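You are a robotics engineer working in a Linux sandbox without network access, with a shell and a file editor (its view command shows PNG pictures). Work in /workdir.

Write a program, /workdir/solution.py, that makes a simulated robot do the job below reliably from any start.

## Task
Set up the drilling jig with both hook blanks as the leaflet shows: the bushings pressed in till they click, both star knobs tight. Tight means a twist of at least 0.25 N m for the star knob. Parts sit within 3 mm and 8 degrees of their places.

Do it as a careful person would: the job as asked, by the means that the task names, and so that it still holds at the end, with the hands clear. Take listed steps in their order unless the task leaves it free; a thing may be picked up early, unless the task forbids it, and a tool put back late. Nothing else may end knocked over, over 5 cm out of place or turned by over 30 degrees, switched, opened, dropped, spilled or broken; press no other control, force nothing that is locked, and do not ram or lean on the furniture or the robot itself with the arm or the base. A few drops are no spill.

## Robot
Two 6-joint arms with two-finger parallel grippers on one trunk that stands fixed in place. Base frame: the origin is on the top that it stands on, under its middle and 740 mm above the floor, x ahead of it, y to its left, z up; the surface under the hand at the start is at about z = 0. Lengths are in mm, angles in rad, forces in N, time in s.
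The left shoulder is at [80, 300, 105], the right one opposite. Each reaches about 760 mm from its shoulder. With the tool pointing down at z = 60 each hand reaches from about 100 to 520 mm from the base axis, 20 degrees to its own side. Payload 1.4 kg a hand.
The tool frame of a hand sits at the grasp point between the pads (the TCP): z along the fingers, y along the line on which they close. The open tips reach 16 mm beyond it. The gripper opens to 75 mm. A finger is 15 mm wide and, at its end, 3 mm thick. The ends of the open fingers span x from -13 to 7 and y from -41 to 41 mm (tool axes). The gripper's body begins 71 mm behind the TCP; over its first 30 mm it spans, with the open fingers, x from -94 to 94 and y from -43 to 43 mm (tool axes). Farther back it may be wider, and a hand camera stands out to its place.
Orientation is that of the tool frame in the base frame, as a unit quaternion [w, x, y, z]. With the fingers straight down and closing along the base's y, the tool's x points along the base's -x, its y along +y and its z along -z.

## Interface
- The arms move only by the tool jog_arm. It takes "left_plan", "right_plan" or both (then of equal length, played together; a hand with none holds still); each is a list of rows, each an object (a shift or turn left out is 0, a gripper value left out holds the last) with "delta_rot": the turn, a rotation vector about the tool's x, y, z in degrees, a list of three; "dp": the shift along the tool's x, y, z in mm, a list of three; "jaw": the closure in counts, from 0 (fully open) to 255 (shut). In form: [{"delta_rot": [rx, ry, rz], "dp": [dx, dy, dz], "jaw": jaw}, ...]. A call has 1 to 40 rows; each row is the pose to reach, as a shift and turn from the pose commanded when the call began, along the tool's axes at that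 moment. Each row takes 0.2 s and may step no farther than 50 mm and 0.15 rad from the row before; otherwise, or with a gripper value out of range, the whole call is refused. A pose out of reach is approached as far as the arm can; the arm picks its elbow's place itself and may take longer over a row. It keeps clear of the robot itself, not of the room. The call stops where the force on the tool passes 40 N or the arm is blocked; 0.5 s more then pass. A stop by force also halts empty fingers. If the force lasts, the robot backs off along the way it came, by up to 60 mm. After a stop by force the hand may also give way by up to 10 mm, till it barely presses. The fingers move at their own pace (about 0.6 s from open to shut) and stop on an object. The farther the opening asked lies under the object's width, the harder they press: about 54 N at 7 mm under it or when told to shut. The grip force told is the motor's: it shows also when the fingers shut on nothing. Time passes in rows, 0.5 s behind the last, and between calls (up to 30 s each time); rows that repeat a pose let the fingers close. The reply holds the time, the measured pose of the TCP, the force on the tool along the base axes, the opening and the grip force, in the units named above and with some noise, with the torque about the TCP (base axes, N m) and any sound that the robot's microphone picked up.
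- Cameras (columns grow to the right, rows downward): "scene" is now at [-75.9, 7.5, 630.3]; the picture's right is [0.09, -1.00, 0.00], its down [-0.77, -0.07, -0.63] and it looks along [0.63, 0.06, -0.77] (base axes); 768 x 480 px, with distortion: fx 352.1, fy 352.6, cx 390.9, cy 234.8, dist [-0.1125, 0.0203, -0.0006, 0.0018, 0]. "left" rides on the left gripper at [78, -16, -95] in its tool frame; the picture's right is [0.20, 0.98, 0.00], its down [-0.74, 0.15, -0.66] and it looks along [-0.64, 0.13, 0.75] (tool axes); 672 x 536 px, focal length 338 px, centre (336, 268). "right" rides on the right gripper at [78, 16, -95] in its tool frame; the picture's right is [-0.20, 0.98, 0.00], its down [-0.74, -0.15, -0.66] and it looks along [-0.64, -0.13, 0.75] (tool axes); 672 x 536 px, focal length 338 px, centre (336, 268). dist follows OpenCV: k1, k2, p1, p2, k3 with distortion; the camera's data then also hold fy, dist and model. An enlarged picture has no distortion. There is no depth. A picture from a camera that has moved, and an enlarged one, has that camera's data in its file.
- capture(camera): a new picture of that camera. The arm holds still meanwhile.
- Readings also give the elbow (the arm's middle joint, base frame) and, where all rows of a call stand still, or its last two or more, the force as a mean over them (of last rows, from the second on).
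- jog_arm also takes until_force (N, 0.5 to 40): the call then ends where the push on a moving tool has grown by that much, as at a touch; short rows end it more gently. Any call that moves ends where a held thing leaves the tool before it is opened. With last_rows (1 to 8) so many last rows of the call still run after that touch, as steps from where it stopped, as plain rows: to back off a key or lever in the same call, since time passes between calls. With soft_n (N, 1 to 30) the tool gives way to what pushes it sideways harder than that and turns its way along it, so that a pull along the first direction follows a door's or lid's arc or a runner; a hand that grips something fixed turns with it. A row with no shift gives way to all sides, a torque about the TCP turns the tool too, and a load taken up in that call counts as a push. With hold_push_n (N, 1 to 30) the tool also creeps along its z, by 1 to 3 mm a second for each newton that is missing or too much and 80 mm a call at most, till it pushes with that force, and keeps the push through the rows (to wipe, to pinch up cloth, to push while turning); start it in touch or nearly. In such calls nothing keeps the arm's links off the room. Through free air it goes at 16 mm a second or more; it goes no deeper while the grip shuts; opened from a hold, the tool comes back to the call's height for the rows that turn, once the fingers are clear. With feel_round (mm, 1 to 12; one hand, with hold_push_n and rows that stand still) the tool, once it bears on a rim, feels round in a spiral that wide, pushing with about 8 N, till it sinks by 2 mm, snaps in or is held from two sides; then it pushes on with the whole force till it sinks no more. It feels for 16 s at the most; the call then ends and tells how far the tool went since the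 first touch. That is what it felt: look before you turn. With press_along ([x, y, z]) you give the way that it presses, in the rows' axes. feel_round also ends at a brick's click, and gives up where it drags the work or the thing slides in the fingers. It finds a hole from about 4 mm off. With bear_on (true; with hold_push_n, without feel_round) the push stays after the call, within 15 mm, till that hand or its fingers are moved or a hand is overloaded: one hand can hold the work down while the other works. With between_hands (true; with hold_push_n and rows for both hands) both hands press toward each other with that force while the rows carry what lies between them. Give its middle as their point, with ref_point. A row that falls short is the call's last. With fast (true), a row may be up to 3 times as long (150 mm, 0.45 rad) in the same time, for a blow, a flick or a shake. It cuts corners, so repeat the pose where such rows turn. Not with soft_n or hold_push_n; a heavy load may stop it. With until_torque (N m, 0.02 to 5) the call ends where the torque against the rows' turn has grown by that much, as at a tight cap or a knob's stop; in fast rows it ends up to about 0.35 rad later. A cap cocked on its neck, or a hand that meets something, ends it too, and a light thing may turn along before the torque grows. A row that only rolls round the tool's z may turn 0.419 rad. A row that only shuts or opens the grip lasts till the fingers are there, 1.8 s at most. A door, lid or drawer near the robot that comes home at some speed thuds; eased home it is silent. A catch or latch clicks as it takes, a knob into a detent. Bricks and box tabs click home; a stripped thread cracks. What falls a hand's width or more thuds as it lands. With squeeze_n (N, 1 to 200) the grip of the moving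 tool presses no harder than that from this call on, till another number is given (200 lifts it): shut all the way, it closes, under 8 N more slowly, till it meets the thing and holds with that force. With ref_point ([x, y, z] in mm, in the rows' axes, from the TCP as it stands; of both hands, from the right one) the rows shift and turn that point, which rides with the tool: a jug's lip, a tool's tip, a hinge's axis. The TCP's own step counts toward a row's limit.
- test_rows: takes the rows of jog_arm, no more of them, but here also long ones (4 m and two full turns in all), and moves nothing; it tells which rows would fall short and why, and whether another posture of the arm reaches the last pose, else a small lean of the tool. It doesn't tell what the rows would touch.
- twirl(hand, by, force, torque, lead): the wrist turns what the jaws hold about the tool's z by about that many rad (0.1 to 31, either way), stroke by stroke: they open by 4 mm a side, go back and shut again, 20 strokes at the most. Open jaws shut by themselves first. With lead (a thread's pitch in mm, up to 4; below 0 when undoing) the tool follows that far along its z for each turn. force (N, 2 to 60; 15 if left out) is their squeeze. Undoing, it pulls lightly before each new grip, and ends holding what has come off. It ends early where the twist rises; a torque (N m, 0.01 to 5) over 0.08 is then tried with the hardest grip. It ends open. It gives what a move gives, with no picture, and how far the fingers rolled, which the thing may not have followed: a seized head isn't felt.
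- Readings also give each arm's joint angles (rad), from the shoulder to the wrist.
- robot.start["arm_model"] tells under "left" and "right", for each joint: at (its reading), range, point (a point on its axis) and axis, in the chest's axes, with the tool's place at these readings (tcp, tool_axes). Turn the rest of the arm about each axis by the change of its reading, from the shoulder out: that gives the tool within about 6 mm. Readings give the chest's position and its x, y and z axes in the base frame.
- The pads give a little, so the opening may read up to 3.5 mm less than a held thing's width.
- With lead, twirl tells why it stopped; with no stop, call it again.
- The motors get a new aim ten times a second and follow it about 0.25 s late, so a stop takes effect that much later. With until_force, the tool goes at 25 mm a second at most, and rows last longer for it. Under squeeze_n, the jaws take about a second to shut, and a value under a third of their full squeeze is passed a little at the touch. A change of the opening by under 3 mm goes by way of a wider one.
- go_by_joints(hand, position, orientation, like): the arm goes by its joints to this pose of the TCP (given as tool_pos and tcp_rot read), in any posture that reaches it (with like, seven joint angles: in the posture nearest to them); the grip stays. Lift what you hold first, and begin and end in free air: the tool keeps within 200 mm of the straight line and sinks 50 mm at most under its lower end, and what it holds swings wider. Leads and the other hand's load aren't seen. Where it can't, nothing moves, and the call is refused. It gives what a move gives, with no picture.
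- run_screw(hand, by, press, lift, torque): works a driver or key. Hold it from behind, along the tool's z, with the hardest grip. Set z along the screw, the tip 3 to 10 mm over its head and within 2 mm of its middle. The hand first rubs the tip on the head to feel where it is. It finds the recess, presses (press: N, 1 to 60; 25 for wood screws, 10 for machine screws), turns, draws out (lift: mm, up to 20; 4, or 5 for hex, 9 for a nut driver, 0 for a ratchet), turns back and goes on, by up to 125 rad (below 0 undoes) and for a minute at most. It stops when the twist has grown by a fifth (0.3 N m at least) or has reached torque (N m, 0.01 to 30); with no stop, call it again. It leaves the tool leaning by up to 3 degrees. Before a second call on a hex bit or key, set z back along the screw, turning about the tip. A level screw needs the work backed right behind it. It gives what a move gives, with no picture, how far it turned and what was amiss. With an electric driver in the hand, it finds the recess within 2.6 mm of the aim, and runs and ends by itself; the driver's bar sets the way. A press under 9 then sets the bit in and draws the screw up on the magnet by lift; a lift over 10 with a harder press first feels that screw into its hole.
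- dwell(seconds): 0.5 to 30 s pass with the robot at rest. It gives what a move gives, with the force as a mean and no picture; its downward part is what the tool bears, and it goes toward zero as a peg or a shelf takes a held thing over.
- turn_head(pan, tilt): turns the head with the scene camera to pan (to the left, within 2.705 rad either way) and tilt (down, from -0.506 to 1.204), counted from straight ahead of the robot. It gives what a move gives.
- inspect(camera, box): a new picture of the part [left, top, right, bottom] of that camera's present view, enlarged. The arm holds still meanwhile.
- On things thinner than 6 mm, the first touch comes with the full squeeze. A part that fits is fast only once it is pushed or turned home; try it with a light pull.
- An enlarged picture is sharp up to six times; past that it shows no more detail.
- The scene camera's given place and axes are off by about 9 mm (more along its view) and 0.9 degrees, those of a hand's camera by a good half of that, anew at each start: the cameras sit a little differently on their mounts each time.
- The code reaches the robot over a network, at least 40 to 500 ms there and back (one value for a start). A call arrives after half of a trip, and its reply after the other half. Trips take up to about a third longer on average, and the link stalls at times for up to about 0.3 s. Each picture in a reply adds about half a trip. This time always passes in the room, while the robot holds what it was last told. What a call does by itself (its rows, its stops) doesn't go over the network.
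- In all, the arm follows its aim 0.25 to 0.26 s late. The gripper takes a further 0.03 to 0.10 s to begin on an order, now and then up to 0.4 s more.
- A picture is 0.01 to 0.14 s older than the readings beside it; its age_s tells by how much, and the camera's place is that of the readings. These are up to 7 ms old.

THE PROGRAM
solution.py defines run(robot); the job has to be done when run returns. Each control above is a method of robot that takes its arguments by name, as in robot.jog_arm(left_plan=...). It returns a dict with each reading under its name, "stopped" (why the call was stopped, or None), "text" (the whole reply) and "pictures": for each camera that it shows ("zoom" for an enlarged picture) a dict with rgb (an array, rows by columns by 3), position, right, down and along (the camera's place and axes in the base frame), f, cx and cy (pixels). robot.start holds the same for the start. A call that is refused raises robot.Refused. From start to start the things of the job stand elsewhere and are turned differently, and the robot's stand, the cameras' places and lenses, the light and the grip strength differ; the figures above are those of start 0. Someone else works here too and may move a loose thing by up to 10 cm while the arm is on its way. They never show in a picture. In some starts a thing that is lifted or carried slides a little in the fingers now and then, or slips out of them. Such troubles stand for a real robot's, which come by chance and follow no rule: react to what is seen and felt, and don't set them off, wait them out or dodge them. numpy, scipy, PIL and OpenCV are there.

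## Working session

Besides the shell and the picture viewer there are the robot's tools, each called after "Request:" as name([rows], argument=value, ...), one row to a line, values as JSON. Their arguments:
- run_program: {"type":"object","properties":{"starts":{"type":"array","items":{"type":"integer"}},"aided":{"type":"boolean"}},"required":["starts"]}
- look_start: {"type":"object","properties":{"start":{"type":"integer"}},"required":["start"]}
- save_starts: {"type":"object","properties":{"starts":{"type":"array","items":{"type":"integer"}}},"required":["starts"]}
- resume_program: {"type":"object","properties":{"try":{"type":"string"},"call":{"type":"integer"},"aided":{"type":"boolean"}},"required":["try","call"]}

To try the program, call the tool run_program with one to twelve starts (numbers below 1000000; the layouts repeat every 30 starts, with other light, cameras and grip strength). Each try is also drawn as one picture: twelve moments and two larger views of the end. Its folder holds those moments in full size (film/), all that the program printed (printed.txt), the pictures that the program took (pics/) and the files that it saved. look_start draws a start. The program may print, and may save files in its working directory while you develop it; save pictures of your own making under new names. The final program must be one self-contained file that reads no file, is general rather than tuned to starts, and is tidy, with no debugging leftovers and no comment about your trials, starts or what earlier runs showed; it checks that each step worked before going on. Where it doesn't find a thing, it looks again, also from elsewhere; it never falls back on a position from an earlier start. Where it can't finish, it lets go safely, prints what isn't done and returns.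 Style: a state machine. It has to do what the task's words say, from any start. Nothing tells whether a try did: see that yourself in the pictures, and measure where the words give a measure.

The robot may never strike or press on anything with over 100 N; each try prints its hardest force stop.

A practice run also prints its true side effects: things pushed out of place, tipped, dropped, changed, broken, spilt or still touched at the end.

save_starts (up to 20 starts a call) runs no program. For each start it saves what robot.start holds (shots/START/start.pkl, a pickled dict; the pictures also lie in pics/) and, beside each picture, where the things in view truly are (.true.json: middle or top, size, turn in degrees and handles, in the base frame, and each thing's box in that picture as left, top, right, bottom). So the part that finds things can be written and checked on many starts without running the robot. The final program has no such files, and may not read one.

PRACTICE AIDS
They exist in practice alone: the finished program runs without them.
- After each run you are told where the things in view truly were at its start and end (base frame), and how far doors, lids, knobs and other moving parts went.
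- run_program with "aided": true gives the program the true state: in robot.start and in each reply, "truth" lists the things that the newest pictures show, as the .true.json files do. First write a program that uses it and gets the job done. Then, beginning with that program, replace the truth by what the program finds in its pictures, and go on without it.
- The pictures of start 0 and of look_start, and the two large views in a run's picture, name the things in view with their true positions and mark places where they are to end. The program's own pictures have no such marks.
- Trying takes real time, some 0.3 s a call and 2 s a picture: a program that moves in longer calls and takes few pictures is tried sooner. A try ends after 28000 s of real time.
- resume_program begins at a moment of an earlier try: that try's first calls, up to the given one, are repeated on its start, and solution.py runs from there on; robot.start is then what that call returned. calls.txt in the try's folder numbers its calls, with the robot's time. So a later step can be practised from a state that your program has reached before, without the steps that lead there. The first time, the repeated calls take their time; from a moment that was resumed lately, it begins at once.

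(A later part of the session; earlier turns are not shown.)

```bash
cd /workdir && cat src/a_math.py src/b_shape.py src/d_vision.py
```

```text
import math
from dataclasses import dataclass, field

import cv2
import numpy as np
from scipy.spatial.transform import Rotation

# ---------------------------------------------------------------------------
# Poses (4 x 4 matrices, millimetres)
# ---------------------------------------------------------------------------

DEG = math.pi / 180
UP = np.array([0.0, 0.0, 1.0])
inv = np.linalg.inv
norm = np.linalg.norm


def pose(position=(0, 0, 0), rotation=None):
    T = np.eye(4)
    T[:3, 3] = position
    if rotation is not None:
        T[:3, :3] = rotation
    return T


def shift(x=0.0, y=0.0, z=0.0):
    return pose((x, y, z))


def turn(axis, angle):
    """Rotation about the x, y or z axis (0, 1, 2)."""
    c, s = math.cos(angle), math.sin(angle)
    i, j = (axis + 1) % 3, (axis + 2) % 3
    T = np.eye(4)
    T[i, i], T[i, j], T[j, i], T[j, j] = c, -s, s, c
    return T


def rot_matrix(vector):
    return cv2.Rodrigues(np.asarray(vector, float))[0]


def rot_vector(T):
    return Rotation.from_matrix(T[:3, :3]).as_rotvec()


def about(point, vector, move=(0, 0, 0)):
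    """Turn by a rotation vector about a point, then shift."""
    R = rot_matrix(vector)
    return pose(point - R @ point + move, R)


def apply(T, points):
    return np.asarray(points, float) @ T[:3, :3].T + T[:3, 3]


def heading(T):
    return math.atan2(T[1, 0], T[0, 0])


def angle_between(a, b):
    return math.atan2(norm(np.cross(a, b)), np.dot(a, b))


def turn_onto(a, b):
    """The shortest rotation vector that takes direction a to direction b."""
    axis = np.cross(a, b)
    return axis / max(norm(axis), 1e-12) * angle_between(a, b)


def gap(A, B):
    """Distance and angle between two poses."""
    cos = (np.sum(A[:3, :3] * B[:3, :3]) - 1) / 2
    return norm(A[:3, 3] - B[:3, 3]), math.acos(min(1.0, max(-1.0, cos)))


# ---------------------------------------------------------------------------
# Solids
# ---------------------------------------------------------------------------

MATERIALS = ('unknown', 'table', 'board', 'base', 'cleat', 'fence', 'red', 'blank',
             'steel', 'blue', 'brass', 'black', 'finger')


def rectangle(x0, x1, y0, y1):
    return np.array([(x0, y0), (x1, y0), (x1, y1), (x0, y1)], float)


def arc(x, y, radius, start, end, count):
    a = np.linspace(start, end, count) * DEG
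    return np.stack([x + radius * np.cos(a), y + radius * np.sin(a)], 1)


def circle(radius, x=0.0, y=0.0, count=28):
    return arc(x, y, radius, 0, 360, count + 1)[:-1]


def inset(outline, by):
    """A counter-clockwise outline with its sides moved inward."""
    side = np.roll(outline, -1, 0) - outline
    inward = np.stack([-side[:, 1], side[:, 0]], 1) / norm(side, axis=1)[:, None]
    before = np.roll(inward, 1, 0)
    return outline + by * (inward + before) / (1 + np.sum(inward * before, 1))[:, None]


def ring(outline, z):
    return np.column_stack([outline, np.full(len(outline), float(z))])


def walls(outline, z0, z1, bevel=0.0):
    """The rings of an upright prism, with bevelled rims if asked."""
    if not bevel:
        return [ring(outline, z0), ring(outline, z1)]
    rim = inset(outline, bevel)
    return [ring(rim, z0), ring(outline, z0 + abs(bevel)), ring(outline, z1 - abs(bevel)), ring(rim, z1)]


def turned(profile, x=0.0, y=0.0):
    """The rings of a lathe part from its (radius, z) profile."""
    return [ring(circle(r, x, y), z) for r, z in profile]


class Shape:
    """Solids made of stacked rings, with sample points along their edges.

    Each solid is (material, rings, bores); a bore is a stack of rings too.
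    """

    def __init__(self, solids, spacing=1.5):
        self.faces, materials, stacks = [], [], []
        for material, rings, bores in solids:
            bottom, top = [], []
            for k, stack in enumerate([rings, *bores]):
                first = sum(len(r) for r in stacks)
                stacks.extend(stack)
                index = first + np.arange(len(stack) * len(stack[0])).reshape(len(stack), -1)
                index = index[:, ::-1] if k else index
                bottom.append(index[0, ::-1])
                top.append(index[-1])
                for low, high in zip(index, index[1:]):
                    quads = np.stack([low, np.roll(low, -1), np.roll(high, -1), high], 1)
                    self.faces.extend([quad] for quad in quads)
            self.faces.extend([bottom, top])
            materials.extend([MATERIALS.index(material)] * (len(self.faces) - len(materials)))
        self.vertices = np.vstack(stacks)
        self.materials = np.array(materials)
        corners = [self.vertices[loops[0]] for loops in self.faces]
        self.middles = np.array([c.mean(0) for c in corners])
        normals = np.array([np.cross(c, np.roll(c, -1, 0)).sum(0) for c in corners])
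        self.normals = normals / norm(normals, axis=1)[:, None]
        self._sample_edges(spacing)

    def _sample_edges(self, spacing):
        owner = {(a, b): k for k, loops in enumerate(self.faces) for loop in loops
                 for a, b in zip(loop, np.roll(loop, -1))}
        edges = np.array([(a, b, k, owner[b, a]) for (a, b), k in owner.items() if a < b])
        span = self.vertices[edges[:, 1]] - self.vertices[edges[:, 0]]
        length = norm(span, axis=1)
        counts = np.maximum(np.round(length / spacing), 1).astype(int)
        self.edge_of = np.repeat(np.arange(len(edges)), counts)
        self.fraction = np.concatenate([(np.arange(n) + 0.5) / n for n in counts])[:, None]
        self.ends = edges[self.edge_of, :2]
        self.sides = edges[self.edge_of, 2:]
        self.points = self.vertices[self.ends[:, 0]] + self.fraction * span[self.edge_of]
        self.tangents = (span / length[:, None])[self.edge_of]
        bend = np.sum(self.normals[self.sides[:, 0]] * self.normals[self.sides[:, 1]], 1)
        self.sharp = bend < math.cos(35 * DEG)


# ---------------------------------------------------------------------------
# Vision: solids are drawn where they are believed to be, and their edges are
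# moved onto the edges of the picture
# ---------------------------------------------------------------------------

NEAR_PLANE = 15.0
TONE = np.array([[1 / 3, 1 / 3, 1 / 3], [1, -1, 0], [0, -1, 1]], np.float32)
CONTRAST = np.array([1.0, 1.3, 1.3], np.float32)


def tones(rgb):
    """Log brightness, redness and blueness."""
    return np.log(np.asarray(rgb, np.float32) + 8) @ TONE.T


class View:
    """A picture without distortion, and the pose of the camera that took it."""

    def __init__(self, picture, camera_pose):
        self.rgb = cv2.GaussianBlur(np.asarray(picture['rgb'], np.float32), (0, 0), 0.6)
        self.height, self.width = self.rgb.shape[:2]
        self.f = float(picture['f'])
        self.centre = np.array([picture['cx'], picture['cy']], float) - 0.5
        self.pose = camera_pose
        self.cast = None

    def project(self, points):
        local = apply(inv(self.pose), points)
        return self.pixels(local), local[..., 2]

    def pixels(self, local):
        return local[..., :2] / np.maximum(local[..., 2:], 1e-3) * self.f + self.centre

    def rays(self, uv):
        uv = np.asarray(uv, float)
        return np.concatenate([(uv - self.centre) / self.f, np.ones(uv.shape[:-1] + (1,))], -1)

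    def on_plane(self, uv, z):
        ray = self.rays(uv) @ self.pose[:3, :3].T
        return self.pose[:3, 3] + ray * (z - self.pose[2, 3]) / ray[..., 2:]

    def inside(self, uv, margin=0):
        return ((uv[..., 0] >= margin) & (uv[..., 0] <= self.width - 1 - margin)
                & (uv[..., 1] >= margin) & (uv[..., 1] <= self.height - 1 - margin))


def clip_near(loop):
    if loop[:, 2].min() >= NEAR_PLANE:
        return loop
    kept = []
    for a, b in zip(loop, np.roll(loop, -1, 0)):
        if a[2] >= NEAR_PLANE:
            kept.append(a)
        if (a[2] >= NEAR_PLANE) != (b[2] >= NEAR_PLANE):
            kept.append(a + (b - a) * (NEAR_PLANE - a[2]) / (b[2] - a[2]))
    return np.array(kept).reshape(-1, 3)


class Drawing:
    """The face, body and material that each pixel of a view should show."""

    def __init__(self, view, bodies):
        self.view, self.names = view, list(bodies)
        self.face = np.zeros((view.height, view.width), np.int32)
        nearness = np.zeros(self.face.shape, np.float32)
        planes, owners, materials = [np.zeros((1, 3))], [[-1]], [[0]]
        across = ((np.arange(view.width) - view.centre[0]) / view.f).astype(np.float32)
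        down = ((np.arange(view.height) - view.centre[1]) / view.f).astype(np.float32)[:, None]
        size, count = np.array([view.width, view.height]), 1
        for number, (shape, T) in enumerate(bodies.values()):
            M = inv(view.pose) @ T
            vertices, normals = apply(M, shape.vertices), shape.normals @ M[:3, :3].T
            offsets = np.sum(normals * apply(M, shape.middles), 1)
            plane = (normals / np.minimum(offsets, -1e-6)[:, None]).astype(np.float32)
            uv, ahead = view.pixels(vertices), vertices[:, 2].min() >= NEAR_PLANE
            unseen = vertices[:, 2].max() < NEAR_PLANE or ahead and np.any((uv.max(0) < 0) | (uv.min(0) > size))
            for k in [] if unseen else np.flatnonzero(offsets < -1e-3):
                loops = [uv[loop] if ahead else view.pixels(clip_near(vertices[loop])) for loop in shape.faces[k]]
                if len(loops[0]) < 3:
                    continue
                u0, v0 = np.maximum(loops[0].min(0), 0).astype(int)
                u1, v1 = np.minimum(loops[0].max(0) + 2, size).astype(int)
                if u1 <= u0 or v1 <= v0:
                    continue
                mask = np.zeros((v1 - v0, u1 - u0), np.uint8)
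                cv2.fillPoly(mask, [((p - (u0, v0)) * 16).astype(np.int32) for p in loops if len(p) > 2], 1, shift=4)
                near = plane[k, 0] * across[u0:u1] + (plane[k, 1] * down[v0:v1] + plane[k, 2])
                near = np.minimum(near, np.float32(1 / max(vertices[shape.faces[k][0], 2].min(), NEAR_PLANE)))
                front = (mask > 0) & (near > nearness[v0:v1, u0:u1])
                nearness[v0:v1, u0:u1][front] = near[front]
                self.face[v0:v1, u0:u1][front] = count + k
            planes.append(plane)
            owners.append([number] * len(plane))
            materials.append(shape.materials)
            count += len(plane)
        self.planes, self.owners = np.vstack(planes), np.concatenate(owners)
        self.materials = np.concatenate(materials)

    def face_at(self, uv):
        u = np.clip(np.round(uv[:, 0]), 0, self.view.width - 1).astype(int)
        v = np.clip(np.round(uv[:, 1]), 0, self.view.height - 1).astype(int)
        return self.face[v, u]

    def mask(self, names):
        return np.isin(self.owners, [self.names.index(n) for n in names if n in self.names])[self.face]

    def colour_cast(self):
        """How the picture's tones differ from the nominal ones, judged on the large surfaces."""
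        material = self.materials[self.face[::6, ::6]]
        large = np.isin(material, [MATERIALS.index(m) for m in ('table', 'board', 'base')])
        if large.sum() < 200:
            return np.zeros(3, np.float32)
        return np.median(tones(self.view.rgb[::6, ::6][large]) - COLOURS[material[large], :3], 0)


def likeness(tone, material):
    """From 0 to 1: how well the tones suit the materials."""
    model = COLOURS[material]
    return np.exp(-0.5 * np.sum(((tone - model[..., :3]) / model[..., 3:]) ** 2, -1) / 2)


class Edges:
    """The visible edge points of some bodies in a view, and the picture's edges near each."""

    CHOICES = 4

    def __init__(self, drawing, bodies, names, spacing):
        view = self.view = drawing.view
        eye = view.pose[:3, 3]
        hand = drawing.mask([n for n in drawing.names if 'finger' in n and n not in names])
        hand = cv2.dilate(hand.astype(np.uint8), np.ones((7, 7), np.uint8))
        found = []
        for name in names:
            shape, T = bodies[name]
            sight = apply(inv(T), eye) - shape.points
            facing = np.einsum('nkj,nj->nk', shape.normals[shape.sides], sight) > 0
            index = np.flatnonzero((facing[:, 0] != facing[:, 1]) | (facing[:, 0] & shape.sharp))
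            points = apply(T, shape.points[index])
            uv, depth = view.project(points)
            seen = view.inside(uv, 3) & (depth > NEAR_PLANE)
            index, points, uv, depth = index[seen], points[seen], uv[seen], depth[seen]
            along = view.project(points + 0.1 * shape.tangents[index] @ T[:3, :3].T)[0] - uv
            normal = along[:, ::-1] * (-1, 1) / (norm(along, axis=1)[:, None] + 1e-9)
            faces = np.stack([drawing.face_at(uv + s * normal) for s in (-1.7, 1.7)], 1)
            behind = 1 / np.maximum(np.einsum('nkj,nj->nk', drawing.planes[faces], view.rays(uv)), 1e-6)
            clear = behind > depth[:, None] - 1.5 - 2 * depth[:, None] / view.f
            own = drawing.owners[faces] == drawing.names.index(name)
            keep = clear.any(1) & (clear | own).all(1) & own.any(1) & (norm(along, axis=1) > 0.015 * view.f / depth)
            keep &= hand[uv[:, 1].astype(int), uv[:, 0].astype(int)] == 0
            cell = np.column_stack([uv // spacing, shape.sides[index].min(1)])[keep]
            pick = np.flatnonzero(keep)[np.unique(cell, axis=0, return_index=True)[1]]
            sides = np.stack([drawing.materials[drawing.face_at(uv[pick] + s * normal[pick])] for s in (-2.5, 2.5)], 1)
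            found.append((points[pick], uv[pick], normal[pick], sides, index[pick], np.full(len(pick), name)))
        self.points, self.uv, self.normal, self.sides, self.index, self.owner = map(np.concatenate, zip(*found))
        self.outline = self.sides[:, 0] != self.sides[:, 1]

    def search(self, reach):
        """Find the likeliest few edges within so many pixels of each point."""
        view, count = self.view, len(self.uv)
        steps = np.arange(-reach - 3, reach + 4, dtype=np.float32)
        line = self.uv[:, None] + steps[None, :, None] * self.normal[:, None]
        aside = (self.normal[:, ::-1] * (1, -1))[:, None]
        rgb = sum(cv2.remap(view.rgb, (line + s * aside).astype(np.float32), None, cv2.INTER_LINEAR,
                            borderMode=cv2.BORDER_REPLICATE) for s in (-1.3, 0, 1.3)) / 3
        tone = tones(rgb) - view.cast
        contrast = norm((tone[:, 4:-2] - tone[:, 2:-4]) * CONTRAST, axis=2)
        before, after = (tone[:, :-6] + tone[:, 1:-5]) / 2, (tone[:, 6:] + tone[:, 5:-1]) / 2
        match = (0.05 + likeness(before, self.sides[:, :1])) * (0.05 + likeness(after, self.sides[:, 1:]))
        slope = norm(rgb[:, 4:-2] - rgb[:, 2:-4], axis=2)
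        peak = np.zeros(slope.shape, bool)
        peak[:, 1:-1] = (slope[:, 1:-1] >= slope[:, :-2]) & (slope[:, 1:-1] > slope[:, 2:])
        score = peak * view.inside(line[:, 3:-3], 1) * match * contrast ** 3 / (contrast ** 3 + 0.13 ** 3)
        best = np.argsort(-score, 1)[:, :self.CHOICES]
        rows = np.arange(count)[:, None]
        a, b, c = (slope[rows, np.clip(best + d, 0, 2 * reach)] for d in (-1, 0, 1))
        self.offsets = best - reach + np.clip(0.5 * (a - c) / np.minimum(a - 2 * b + c, -1e-6), -0.5, 0.5)
        self.scores = score[rows, best] * np.where(self.outline, 1.0, 0.5)[:, None]

    def linearise(self, D, pivot, axes):
        """Pixel shifts across the edges under the displacement D, and their rates of change."""
        points = apply(D, self.points)
        uv, depth = self.view.project(points)
        slant = np.sum(self.normal * (uv - self.view.centre), 1)
        push = np.column_stack([self.normal * self.view.f, -slant]) / depth[:, None] @ self.view.pose[:3, :3].T
        rates = np.hstack([push @ axes, np.cross(points - apply(D, pivot), push) @ axes])
        return np.sum((uv - self.uv) * self.normal, 1), rates


@dataclass
class Fit:
    move: np.ndarray        # displacement of the fitted bodies, in the world
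    support: float          # share of their outline that the pictures confirm
    count: int              # number of outline points looked at
    spread: np.ndarray      # covariance of the six parameters
    edges: list


def align(views, bodies, names, pivot, sigma, axes=np.eye(3), weights=None):
    """Displace the named bodies as one so that their edges meet those of the pictures.

    sigma holds the doubt (mm along the axes, degrees about them through the pivot).
    """
    pivot, sigma = np.asarray(pivot, float), np.asarray(sigma, float) * np.repeat([1, DEG], 3)
    x, information, edges = np.zeros(6), np.diag(sigma ** -2), []
    rng = np.random.default_rng(0)

    def displacement(x):
        return about(pivot, axes @ x[3:], axes @ x[:3])

    def refine(x, back, widths):
        for width in widths:
            parts = [e.linearise(displacement(x) @ back, apply(inv(back), pivot), axes) for e in edges]
            moved, rates = map(np.concatenate, zip(*parts))
            miss = offsets - moved[:, None]
            share = scores * np.exp(-0.5 * (miss / width) ** 2)
            total = share.sum(1)
            weight = share / (total + 0.08)[:, None] * (trust / (1.5 * width) ** 2)[:, None]
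            information = rates.T @ (rates * weight.sum(1)[:, None]) + np.diag(sigma ** -2)
            x = x + np.linalg.solve(information, rates.T @ (weight * miss).sum(1) - x / sigma ** 2)
        return x, information, total

    for stage in range(5):
        back = inv(displacement(x))
        placed = {n: (s, displacement(x) @ T if n in names else T) for n, (s, T) in bodies.items()}
        edges = []
        for view in views:
            drawing = Drawing(view, placed)
            view.cast = drawing.colour_cast()
            edges.append(Edges(drawing, placed, names, 5 if stage else 7))
        edges = [e for e in edges if len(e.uv)]
        if sum(len(e.uv) for e in edges) < 12:
            return Fit(np.eye(4), 0.0, 0, np.diag(sigma ** 2), [])
        rates = np.vstack([e.linearise(np.eye(4), apply(displacement(x), pivot), axes)[1] for e in edges])
        if stage == 0:
            reach = int(np.clip(2.5 * np.percentile(norm(rates * sigma, axis=1), 80), 6, 90))
        for e in edges:
            e.search(reach)
        offsets, scores = np.vstack([e.offsets for e in edges]), np.vstack([e.scores for e in edges])
        trust = np.concatenate([[(weights or {}).get(n, 1.0) for n in e.owner] for e in edges])
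        starts, width = [x], min(reach / 3, 2.0)
        if stage == 0 and reach > 8:
            width = max(reach / 9, 2.0)
            starts += best_guesses(rng, rates, sigma, offsets, scores, width)
        widths = np.geomspace(width, max(width / 2.5, 0.6), 10)
        trials = [refine(start, back, widths) for start in starts]
        x, information, total = max(trials, key=lambda t: 0.3 * np.log(0.08 + t[2]).sum() - 0.5 * np.sum((t[0] / sigma) ** 2))
        if reach <= 4:
            break
        reach = max(reach // 3, 4)
    outline = np.concatenate([e.outline for e in edges])
    support = float(np.mean(total[outline] > 0.05)) if outline.any() else 0.0
    return Fit(displacement(x), support, int(outline.sum()), inv(information), edges)


def best_guesses(rng, rates, sigma, offsets, scores, width, count=5):
    """Draw displacements within the doubt and keep those that bring the most edges together."""
    some = rng.permutation(len(rates))[:250]
    guesses = rng.normal(size=(1500, 6)) * sigma * 1.2
    for spread in (0.3, None):
        miss = (offsets[some] - (guesses @ rates[some].T)[..., None]).astype(np.float32)
        merit = np.log(0.15 + np.sum(scores[some] * np.exp(-0.5 * (miss / (1.3 * width)) ** 2), 2)).sum(1)
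        order = np.argsort(-merit)
        if spread is None:
            return list(guesses[order[:4 * count:4]])
        guesses = np.repeat(guesses[order[:30]], 30, 0) + rng.normal(size=(900, 6)) * sigma * spread
```

```bash
cd /workdir && cat tools/geom.py tools/P.json tools/Q.json tools/dev.py exp/kin.py exp/base.py exp/util.py tools/kinfit2.py; sed -n 1,30p tools/fingerfit.py; cat tools/mont.py; ls runs shots
```

```text
# parameterised models, for offline fitting
P0 = dict(base_z=29., base_bev=0.6, stud_x=-5., stud_y=98., stud_r=4., stud_top=70., stud_ch=1.2, f_x0=-37.5, f_x1=-24., f_y=80., f_z=35., f_bev=.6,
  cl_w=8., cl_gap=1., cl_z=22., cl_a=22., cl_b=40., cl_c=0., board_z=11., board_bev=.5, bdx=15., bdy=0.,
  rest_x=84., rest_w=4., rest_a=35., rest_b=20., blk_x=35., blk_y=-240., blk_w=15., blk_z=21., blk_r=6.5,
  p_l=112., p_w=26., p_t=4., p_bev=.3, p_hy=-7., p_hx=98., p_hr=4.6, p_a=7.5, p_b=78.5, p_y0=-21., p_y1=6., p_y2=22., p_n=30.,
  b_l=112., b_w=14., b_t=5., b_hx=98., b_hr=4.5, b_gx=43., b_gr=6.1, b_gy=0., b_ll=26., b_lw=8.,
  k_l=35., k_w=25., k_h=20., k_t=9.5, k_bev=.5, k_r1=6., k_r2=7.5, k_r3=7., k_fx=13., k_tx=0., k_fy=0., k_r0=0.,
  u_R=9., u_r=6., u_z=8., u_ch=.6, u_hr=2.4, u_hch=.9, u_bch=.6,
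  n_R=17.8, n_a=1.7, n_a2=0.,n_z0=13., n_z1=22.5, n_in=2.2, n_hr=4.2, n_hch=.8, n_hub=10., n_hubz=4., n_neck=8., n_lo=1.5, n_in0=1.5)
def build(P):
    globals().update(P); S={}
    bz=board_z
    box=lambda m,x0,x1,y0,y1,z0,z1,b=0.:(m,walls(rectangle(x0,x1,y0,y1),z0,z1,b),[])
    S['table']=Shape([box('table',-400,900,-900,900,-20,0)],100)
    sol=[box('board',-130,130,-340,340,0,bz)]
    S['board']=Shape(sol,2.5)
    sol=[]
    for s in (-1,1):
        y=sorted([s*(120+cl_gap),s*(120+cl_gap+cl_w)]); x=sorted([15+s*(55+cl_gap),15+s*(55+cl_gap+cl_w)])
        sol+=[box('cleat',15+cl_c-cl_a,15+cl_c+cl_a,*y,bz,cl_z,.6),box('cleat',*x,-cl_b,cl_b,bz,cl_z,.6)]
        sol+=[box('cleat',s*rest_x-rest_w,s*rest_x+rest_w,200-rest_a,200+rest_a,bz,19,.6),box('cleat',s*rest_x-rest_w,s*rest_x+rest_w,-180-rest_b,-180+rest_b,bz,19,.6)]
        sol+=[('cleat',walls(rectangle(s*blk_x-blk_w,s*blk_x+blk_w,blk_y-blk_w,blk_y+blk_w),bz,blk_z),[walls(circle(blk_r,s*blk_x,blk_y),bz,blk_z)])]
    S['cleats']=Shape(sol)
    sol=[box('base',-55,55,-120,120,11,base_z,base_bev),box('fence',f_x0,f_x1,-f_y,f_y,base_z-1,f_z,f_bev)]
    for s in (-1,1): sol.append(('steel',turned([(stud_r,base_z),(stud_r,stud_top-stud_ch),(stud_r-stud_ch,stud_top)],stud_x,s*stud_y),[]))
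    S['base']=Shape(sol)
    bores=[walls(circle(p_hr,s*p_hx,p_hy),-p_t,p_t,-p_bev) for s in (-1,1)]
    for a,b in ((p_a,p_b),(-p_b,-p_a)):
        bores.append(walls(np.array([(a,p_y0),(b,p_y0),(b,p_y2),(b-p_n,p_y2),(b-p_n,p_y1),(a,p_y1)]),-p_t,p_t,-p_bev))
    S['plate']=Shape([('red',walls(rectangle(-p_l,p_l,-p_w,p_w),-p_t,p_t,p_bev),bores)])
    bores=[walls(circle(r,s*x,y),-b_t,b_t) for s in (-1,1) for r,x,y in ((b_hr,b_hx,0),(b_gr,b_gx,b_gy))]
    S['bar']=Shape([('steel',walls(rectangle(-b_l,b_l,-b_w,b_w),-b_t,b_t),bores),box('blue',-b_ll,b_ll,-b_lw,b_lw,b_t-.2,b_t+.1)])
    y1=-k_h+k_w
    o=np.vstack([[(-k_l,-k_h)],arc(k_l-k_r1,-k_h+k_r1,k_r1,-90,0,6),arc(k_l-k_r2,k_h-k_r2,k_r2,0,170,11),arc(k_fx,y1+k_r3,k_r3,-12,-80,5)+[0,k_fy],[(k_fx-k_tx-1,y1)],[(-k_l,y1)]])
    S['blank']=Shape([('blank',walls(o,-k_t,k_t,k_bev),[])])
    S['bushing']=Shape([('brass',turned([(u_r-u_bch,-9),(u_r,-9+u_bch),(u_r,u_z-9),(u_R,u_z-9),(u_R,9-u_ch),(u_R-u_ch,9)]),[turned([(u_hr,-9),(u_hr,9-u_hch),(u_hr+u_hch,9)])])])
    a=np.arange(60)*6*DEG
    star=lambda d:(n_R-d+n_a*np.cos(5*a)+n_a2*np.cos(10*a))[:,None]*np.stack([np.cos(a),np.sin(a)],1)
    c=lambda r,z:ring(circle(r,count=60),z-12.5)
    S['knob']=Shape([('black',[c(n_hub,0),c(n_hub,n_hubz),c(n_neck,n_hubz+1),c(n_neck,n_z0-n_lo),ring(star(n_in0),n_z0-n_lo-12.5),ring(star(0),n_z0-12.5),ring(star(0),n_z1-12.5),ring(star(n_in),12.5)],[turned([(n_hr,-12.5),(n_hr,12.5-n_hch),(n_hr+n_hch,12.5)])])])
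    return S
def _c(rgb,s): return [*tones(rgb),*s]
COLOURS=np.array([_c((120,120,120),(3,3,3)),_c((140,150,165),(.4,.1,.1)),_c((70,110,92),(.4,.12,.1)),_c((205,208,185),(.45,.1,.13)),_c((185,160,120),(.5,.13,.15)),_c((75,60,58),(.4,.15,.13)),
  _c((145,52,55),(.45,.25,.15)),_c((190,178,150),(.5,.12,.2)),_c((130,138,142),(.6,.15,.15)),_c((60,100,205),(.4,.2,.2)),_c((115,88,22),(.55,.25,.35)),_c((42,45,52),(.45,.12,.15)),_c((45,50,58),(.45,.1,.1))],np.float32)
{"base_z": 28.29939965451551, "base_bev": 0.05, "stud_x": -4.851400107184402, "stud_y": 98.07614948822422, "stud_r": 3.894487985379236, "stud_top": 69.26580795405553, "stud_ch": 0.7908415292137158, "f_x0": -37.93281156781057, "f_x1": -23.32663260323476, "f_y": 79.60899158662959, "f_z": 33.485640849299536, "f_bev": 0.05, "cl_w": 9.839174479317482, "cl_gap": 0.8935064649660669, "cl_z": 18.706274828121256, "cl_a": 22.066420122722718, "cl_b": 39.97685018918152, "cl_c": 0.007966756086899743, "board_z": 10.409292927934244, "board_bev": 0.5, "bdx": 15.0, "bdy": 0.0, "rest_x": 84.05765374888851, "rest_w": 3.9456797337053655, "rest_a": 33.98738246827752, "rest_b": 19.90154048241384, "blk_x": 35.05937086998876, "blk_y": -240.1655228813164, "blk_w": 14.937005263501616, "blk_z": 21.387739232210784, "blk_r": 6.88134172196677, "p_l": 112.0, "p_w": 26.0, "p_t": 3.6510060347696487, "p_bev": 0.05, "p_hy": -7.99266396644898, "p_hx": 98.12465822121547, "p_hr": 4.581128627226421, "p_a": 7.368974083494555, "p_b": 78.74676486955342, "p_y0": -20.661640763076708, "p_y1": 4.712758973761823, "p_y2": 20.74022052069403, "p_n": 30.74177121167425, "b_l": 112.0, "b_w": 14.0, "b_t": 5.103717446541872, "b_hx": 98.07860957088542, "b_hr": 4.312983132205898, "b_gx": 43.04900708354489, "b_gr": 5.968813652178246, "b_gy": 0.0076592606491929435, "b_ll": 25.943230422764245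, "b_lw": 7.878686582349135, "k_l": 34.78273697384134, "k_w": 23.670145237740766, "k_h": 20.100054963601874, "k_t": 9.066345393018958, "k_bev": 0.05, "k_r1": 7.078005447271092, "k_r2": 7.789667119597897, "k_r3": 8.883309646523076, "k_fx": 11.297434785900846, "k_tx": -0.2580135508187211, "k_fy": 0.01342134892466769, "k_r0": 0.0, "u_R": 8.766534357307984, "u_r": 6.025422406773115, "u_z": 9.822258238707683, "u_ch": 0.05, "u_hr": 2.4391751970574314, "u_hch": 0.06749947103521863, "u_bch": 2.261048926102851, "n_R": 19.029683362956124, "n_a": 1.7031574973717167, "n_a2": 0.01791978478453683, "n_z0": 12.889198784895262, "n_z1": 21.81890904633709, "n_in": 2.5049793671995086, "n_hr": 4.233685227395988, "n_hch": 0.31241722771284086, "n_hub": 10.344804126176719, "n_hubz": 4.0, "n_neck": 8.0, "n_lo": 1.5, "n_in0": 1.5}{"z0": 16.0, "b0": -3.407599502131546, "f0": 5.85338879919475, "i0": -0.0013991533252172457, "o0": 2.6376912584525787, "z1": 11.592103684115916, "b1": -8.659869377695024, "f1": 6.299213150695291, "i1": -0.24848989464035814, "o1": 3.2971158795979076, "z2": -11.374795503717714, "b2": -28.729379554252812, "f2": 6.660115477707929, "i2": 0.6353017328796996, "o2": 7.047424463756905, "z3": -48.74215539834839, "b3": -63.43073676688347, "f3": 5.99883121935286, "i3": 3.073566530228403, "o3": 23.201512469876164, "z4": -60.81224534930559, "b4": -87.96327056942988, "f4": 4.023032523576221, "i4": 5.448929297612452, "o4": 25.241802517963432, "pz0": -68.79246931050609, "pz1": -62.98106253954003, "pf": 6.3096768315835385, "pi": -35.39760628625447, "po": 22.875133087174138, "pb": -15.789091526313994}import pickle, glob, json, os, sys, time
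for f in ('src/a_math.py','src/b_shape.py','src/d_vision.py','tools/geom.py'): exec(open(f).read())
np.set_printoptions(precision=2,suppress=True,linewidth=170)
def qpose(p,q): return pose(p,Rotation.from_quat(np.roll(q,-1)).as_matrix())
def campose(p):
    R=np.array([p['right'],p['down'],p['along']]).T; U,_,V=np.linalg.svd(R); return pose(p['position'],U@V)
def load(run):
    L=pickle.load(open(run+'/log.pkl','rb')); last={}; out=[]
    files=sorted(f for f in glob.glob(run+'/pics/*.png') if not os.path.basename(f).startswith('000'))
    k=0
    for n,kw,r,c in L:
        last.update(r)
        if n in ('capture','inspect'):
            p=dict(list(r['pictures'].values())[0]); p['file']=files[k]; k+=1
            out.append((kw['camera'],p,dict(last)))
    return L[0][2],out
def withrgb(p): return dict(p,rgb=cv2.imread(p['file'])[...,::-1])
def overlay(view,bodies,names,out=None,sc=1):
    d=Drawing(view,bodies); e=Edges(d,bodies,names,2)
    im=cv2.resize(np.clip(view.rgb[...,::-1],0,255).astype(np.uint8),None,fx=sc,fy=sc,interpolation=cv2.INTER_CUBIC)
    for (u,v),o in zip(e.uv,e.outline): cv2.circle(im,(int(((u+.5)*sc-.5)*16),int(((v+.5)*sc-.5)*16)),10,(255,0,255) if o else (0,255,255),-1,cv2.LINE_AA,4)
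    if out: cv2.imwrite(out,im)
    return im
def grid(ims,cols,out,sc=1):
    ims=[cv2.resize(i,None,fx=sc,fy=sc,interpolation=cv2.INTER_AREA) for i in ims]
    H=max(i.shape[0] for i in ims);W=max(i.shape[1] for i in ims); M=np.zeros(((len(ims)+cols-1)//cols*H,cols*W,3),np.uint8)
    for k,i in enumerate(ims): M[k//cols*H:k//cols*H+i.shape[0],k%cols*W:k%cols*W+i.shape[1]]=i
    cv2.imwrite(out,M)
def world(truth,S):
    T={}
    for o in truth: T.setdefault(o['name'],[]).append(o)
    b=np.array(T['jig build board'][0]['centre'])*[1,1,0]
    B={'table':(S['table'],pose()),'board':(S['board'],pose(b)),'cleats':(S['cleats'],pose(b)),'base':(S['base'],pose(b+[15,0,0])),
       'plate':(S['plate'],pose(b+[0,200,23])),'bar':(S['bar'],pose(b+[0,-180,24]))}
    for n,k in (('hook blank','blank'),('drill bushing','bushing'),('star knob','knob')):
        for i,o in enumerate(T.get(n,[])): B[k+str(i)]=(S[k],pose(o['centre'])@turn(2,o['yaw']*DEG))
    return B
SIDE={'left':1,'right':-1}
def mount(h):
    s=SIDE[h]; r=np.array([.2028*s,.9792,0]); a=np.array([-.643,.133*s,.7542]); a/=norm(a); r-=a*(r@a); r/=norm(r)
    return pose([78,-16*s,-95],np.stack([r,np.cross(a,r),a],1))
SIDE = {'left': 1, 'right': -1}
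QLO = np.array([-2.583, -1.536, 0.035, -1.536, 0.035, -2.059]); QHI = np.array([3.019, 2.059, 3.054, 1.536, 3.107, 2.059])
def Rx(a): c,s=np.cos(a),np.sin(a); return np.array([[1,0,0],[0,c,-s],[0,s,c]])
def Ry(a): c,s=np.cos(a),np.sin(a); return np.array([[c,0,s],[0,1,0],[-s,0,c]])
def Rz(a): c,s=np.cos(a),np.sin(a); return np.array([[c,-s,0],[s,c,0],[0,0,1]])
def fk(h,q,full=False):
    s=SIDE[h]; o=np.array([60.,300*s,105]); R=Rz(-s*q[0]); pts=[o.copy()]; ax=[np.array([0,0,-s*1.])]
    o=o+R@[20,0,0]; pts.append(o); ax.append(R[:,1]); R=R@Ry(q[1])
    o=o+R@[0,0,264]; pts.append(o); ax.append(R[:,1]); R=R@Ry(q[2]-np.pi/2)
    o=o+R@[245,0,60]; pts.append(o); ax.append(R[:,1]); R=R@Ry(q[3]-np.pi/2)
    o=o+R@[0,0,-74]; pts.append(o); ax.append(s*R[:,0]); R=R@Rx(s*(q[4]-np.pi/2))
    pts.append(o); ax.append(s*R[:,2]); R=R@Rz(s*q[5])
    o=o+R@[-44,0,-166.3]; R=R@np.diag([-1,1,-1])
    return (o,R,np.array(pts),np.array(ax)) if full else (o,R)
def ik(h,p,R):
    s=SIDE[h]; w=np.asarray(p)-R@[44,0,166.3]-[60,300*s,105]
    a=np.arctan2(w[1],w[0]); M=Rz(-a)@R@np.diag([-1,1,-1])
    pitch=np.arctan2(M[0,2],M[2,2]); roll=-np.arcsin(np.clip(M[1,2],-1,1)); spin=np.arctan2(M[1,0],M[1,1])
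    r=np.hypot(w[0],w[1])-20+74*np.sin(pitch); z=w[2]+74*np.cos(pitch)
    L=np.hypot(245,60); d=np.hypot(r,z); c=(d*d-264**2-L*L)/(2*264*L)
    if abs(c)>1: return None
    e=np.arccos(c); q2=np.arctan2(r,z)-np.arctan2(L*np.sin(e),264+L*np.cos(e)); q3=e+np.arctan2(60,245)
    return np.array([-s*a,q2,q3,pitch+np.pi-q2-q3,np.pi/2+s*roll,s*spin])
def feas(h,p,R,m=0.05):
    q=ik(h,p,R)
    return q is not None and bool(np.all(q>QLO+m)&np.all(q<QHI-m)) and q[2]>0.5
import numpy as np, pickle, time
from scipy.spatial.transform import Rotation as Rot
def qmat(q): return Rot.from_quat([q[1],q[2],q[3],q[0]]).as_matrix()
def mquat(R):
    x,y,z,w = Rot.from_matrix(R).as_quat(); return [float(w),float(x),float(y),float(z)]
def rv(v): return Rot.from_rotvec(v).as_matrix()
def down(yaw_deg, pitch_deg=0):
    # tool x at heading yaw, z down; pitch about tool y
    a = np.radians(yaw_deg)
    x = np.array([np.cos(a), np.sin(a), 0]); z = np.array([0,0,-1.]); y = np.cross(z,x)
    return np.stack([x,y,z],1) @ rv([0,np.radians(pitch_deg),0])
class Rec:
    def __init__(s, robot):
        s.r = robot; s.log = []; s.last = dict(robot.start); s.cmd = {}
        s.add('start', {}, robot.start)
    def add(s, name, kw, rep):
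        d = {k:v for k,v in rep.items() if k!='pictures'}
        d['pictures'] = {k:{a:b for a,b in p.items() if a!='rgb'} for k,p in rep.get('pictures',{}).items()}
        s.log.append((name, kw, d, {h:(p.copy(),R.copy()) for h,(p,R) in s.cmd.items()}))
        s.last.update(rep)
    def call(s, name, **kw):
        t=time.time()
        rep = getattr(s.r, name)(**kw)
        rep['wall']=time.time()-t
        s.add(name, kw, rep)
        return rep
    def pose(s, h): return np.array(s.last[h+'_tool_pos']), qmat(s.last[h+'_tcp_rot'])
    def joints(s, h, p, R):
        s.cmd[h] = (np.array(p,float), R)
        return s.call('go_by_joints', hand=h, position=[float(v) for v in p], orientation=mquat(R))
    def to(s, h, p, R=None, jaw=None, step=30, hold=0, **kw):
        p0,R0 = s.cmd[h]
        if R is None: R=R0
        d = R0.T@(np.array(p,float)-p0); w = Rot.from_matrix(R0.T@R).as_rotvec()
        n = int(max(1,np.ceil(np.linalg.norm(d)/step),np.ceil(np.linalg.norm(w)/0.14)))
        rows=[{'dp':(d*k/n).tolist(),'delta_rot':np.degrees(w*k/n).tolist()} for k in range(1,n+1)]
        rows += [dict(rows[-1]) for _ in range(hold)]
        if jaw is not None:
            for r in rows: r['jaw']=int(jaw)
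        s.cmd[h]=(np.array(p,float),R)
        return s.call('jog_arm', **{h+'_plan':rows}, **kw)
    def save(s): pickle.dump(s.log, open('log.pkl','wb'))
def glide(r,h,p,R,jaw=None,**kw):
    p0,R0=r.cmd[h]; q0=ik(h,p0,R0); q1=ik(h,p,R)
    n=1
    while True:
        P=[fk(h,q0+(q1-q0)*k/n) for k in range(n+1)]
        if all(np.linalg.norm(a[0]-b[0])<45 and Rot.from_matrix(a[1].T@b[1]).magnitude()<0.14 for a,b in zip(P,P[1:])): break
        n+=1
    rows=[{'dp':(R0.T@(a-p0)).tolist(),'delta_rot':np.degrees(Rot.from_matrix(R0.T@b).as_rotvec()).tolist()} for a,b in P[1:]]
    if jaw is not None:
        for x in rows: x['jaw']=jaw
    r.cmd[h]=(np.array(p,float),R)
    rep=r.call('jog_arm',**{h+'_plan':rows},**kw)
    if 'reach' in rep['text'] or rep['stopped']: print('!!',rep['stopped'],[l for l in rep['text'].split('\n') if 'reach' in l])
    return rep
def aimed(h,target,dist,heading,pitch,roll=0):
    R=down(heading,0)@Ry(np.radians(pitch))@Rx(np.radians(roll))
    al=np.array([-.643,.133*SIDE[h],.754]); al=al+0.25*np.array([.739,-.152*SIDE[h],.657]); al/=np.linalg.norm(al)
    return np.array(target)-R@(al*dist)-R@[78,-16*SIDE[h],-95],R
exec(open('tools/dev.py').read()); exec(open('exp/kin.py').read())
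from scipy.optimize import least_squares
data,cams,poses=pickle.load(open('tools/bundle.pkl','rb'))
def mount(h):
    s=SIDE[h]; r=np.array([.2028*s,.9792,0]); a=np.array([-.643,.133*s,.7542]); a/=norm(a); r-=a*(r@a); r/=norm(r)
    return pose([78,-16*s,-95],np.stack([r,np.cross(a,r),a],1))
def torques(h,q):
    p,R,pts,ax=fk(h,q,True)
    masses=[(1,(pts[1]+pts[2])/2,1.5),(2,(pts[2]+pts[3])/2,1.0),(3,(pts[3]+pts[4])/2,.45),(4,pts[4],.4),(5,p+R@[-35,0,-90],.7)]
    return np.array([sum(ax[j]@np.cross(c-pts[j],[0,0,-9.81*m]) for k,c,m in masses if k>=j) for j in range(6)])/1000
for run in poses:
  L=pickle.load(open(run+'/log.pkl','rb'))
  for h in ('left','right'):
    rows=[]
    for rn,cam,key,p,r in data:
        if rn==run and cam==h and key==p['file']:
            T=qpose(r[h+'_tool_pos'],r[h+'_tcp_rot']); q=ik(h,T[:3,3],T[:3,:3])
            # last direction of motion of each joint
            qs=[np.delete(x[2][h+'_joint angles'],2) for x in L if h+'_joint angles' in x[2] and x[2]['time']<=r['time']]
            d=np.zeros(6)
            for a,b in zip(qs,qs[1:]): d=np.clip(d+(b-a)/0.01,-1,1)
            rows.append((q,torques(h,q),d,shift(z=.6)@cams[key]))
    if len(rows)<18: continue
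    for mode in ('off','flex','flex+sign','flex+sign+back','flex+sign+geo'):
        def res(x,raw=False):
            out=[]; M=about(np.zeros(3),x[9:12]*DEG); M=shift(*x[6:9])@mount(h)@M
            for q,t,d,C in rows:
                dq=x[:6]+(x[12:18]*t if mode!='off' else 0)+(x[18:24]*d if 'back' in mode else 0)+(x[27:33]*np.tanh(t/.05) if 'sign' in mode else 0)
                T=pose(*fk(h,q+dq*DEG)); Tt=C@inv(M)
                if 'geo' in mode:
                    p,R,pts,ax=fk(h,q,True); 
                    T=about(pts[0],np.r_[x[33:35],0]*DEG)@about(pts[2],np.cross(ax[1],UP)*x[35]*DEG+UP*x[36]*DEG)@about(pts[3],np.cross(ax[1],UP)*x[37]*DEG)@T@about(np.array([-44,0,-166.]),np.r_[x[38:40],0]*DEG)
                out.append(np.r_[Tt[:3,3]-T[:3,3]-x[24:27],rot_vector(Tt@inv(T))/DEG*3])
            out=np.array(out)
            return out if raw else np.r_[out.ravel()*2,x[:3]/.5,x[3:6]/3,x[6:9]/8,x[9:12]/.5,x[12:15]/.2,x[15:24]/1,x[24:27]/10,x[27:]/.5]
        f=least_squares(res,np.zeros(40)); x=f.x; e=res(x,True)
        print(run[5:],h,mode,'rms',np.sqrt((e**2).mean(0))/[1,1,1,3,3,3],'off',x[:6],'mnt',x[6:12],'w',x[24:27])
        if 'back' in mode or 'geo' in mode: print('        flex',x[13:18],'back',x[18:24],'sign',x[30:33],'geo',x[33:])
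exec(open('tools/dev.py').read())
# rings: z, x_back, x_front, y_inner, y_outer (y from the pad plane, outward)
Q=dict(z0=16.,b0=-2.,f0=5.,i0=0.,o0=2.2, z1=12.,b1=-7.,f1=6.,i1=0.,o1=3., z2=-12.5,b2=-20.,f2=7.,i2=0.3,o2=7., z3=-52.,b3=-60.,f3=7.,i3=3.,o3=23., z4=-62.,b4=-88.,f4=7.,i4=4.,o4=23.,
   pz0=-69.5,pz1=-63.,pf=7.,pi=-35.,po=23.,pb=-15.)
if os.path.exists('tools/Q.json'): Q.update(json.load(open('tools/Q.json')))
def fingers(Q):
    out={}
    for s in (1,-1):
      for plate in (0,1):
        sol=[('finger',[ring(rectangle(Q[f'b{k}'],Q[f'f{k}'],*sorted([s*Q[f'i{k}'],s*Q[f'o{k}']])),Q[f'z{k}']) for k in (4,3,2,1,0)],[])]
        if plate: sol.append(('finger',walls(rectangle(Q['pb'],Q['pf'],*sorted([s*Q['pi'],s*Q['po']])),Q['pz0'],Q['pz1']),[]))
        out[s,plate]=Shape(sol,1.0)
    return out
def bodies(F,h,w):
    B={f'finger{s}':(F[s,int(s==SIDE[h])],shift(y=s*w/2)) for s in (1,-1)}
    B['body']=(BODY,pose()); return B
BODY=Shape([('finger',walls(rectangle(-92,4,-45,45),-100,-70),[])],50)
K={('runs/004_start0','left'):[-1.55,.92,8.31,.14,-.34,-.33],('runs/004_start0','right'):[3.07,3.73,-8.55,0,.11,.03],('runs/004_start8','left'):[-4.38,1.04,6,.15,-.07,.04],('runs/004_start8','right'):[-2.48,-1.82,3.55,.16,0,-.12],('runs/004_start13','left'):[-2.75,1.07,2.53,-.04,-.08,-.02],('runs/004_start13','right'):[10.47,-.08,-6.04,.11,.06,0]}
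M0={k:shift(*x[:3])@mount(k[1])@about(np.zeros(3),np.array(x[3:])*DEG) for k,x in K.items()}; M=dict(M0)
if __name__=='__main__':
  data=[]
  for run in {k[0] for k in K}:
    st,pics=load(run)
    for i,(cam,p,r) in enumerate(pics):
        if cam!='scene' and (r[cam+'_gripper_width']<70 or i%6==0): data.append((run,cam,p,r[cam+'_gripper_width']))
  names=[k for k in Q if k not in('z0',)]
  for it,w0 in enumerate((5,4,3,2,1.5,1,1,.7,.7)):
    F=fingers(Q); dV={}
    for k in names:
        F2=fingers(dict(Q,**{k:Q[k]+.02})); dV[k]={n:(F2[n].vertices-F[n].vertices)/.02 for n in F}
import sys, cv2, numpy as np
# usage: mont.py out cols scale files...
out, cols, sc = sys.argv[1], int(sys.argv[2]), float(sys.argv[3])
ims=[]
for f in sys.argv[4:]:
    im=cv2.imread(f)
    if im is None: print('missing',f); continue
    im=cv2.resize(im,None,fx=sc,fy=sc,interpolation=cv2.INTER_AREA)
    cv2.putText(im,f.split('/')[-1][:-4],(3,14),0,0.5,(0,0,0),3);cv2.putText(im,f.split('/')[-1][:-4],(3,14),0,0.5,(0,255,255),1)
    ims.append(im)
H=max(i.shape[0] for i in ims);W=max(i.shape[1] for i in ims)
rows=(len(ims)+cols-1)//cols
M=np.zeros((rows*H,cols*W,3),np.uint8)
for k,i in enumerate(ims): M[k//cols*H:k//cols*H+i.shape[0],k%cols*W:k%cols*W+i.shape[1]]=i
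cv2.imwrite(out,M)
runs:
001_start0
003_start0
004_start0
004_start13
004_start8
005_start12
005_start8

shots:
0
1
10
11
12
13
14
15
16
17
18
19
2
3
4
5
6
7
8
9
```

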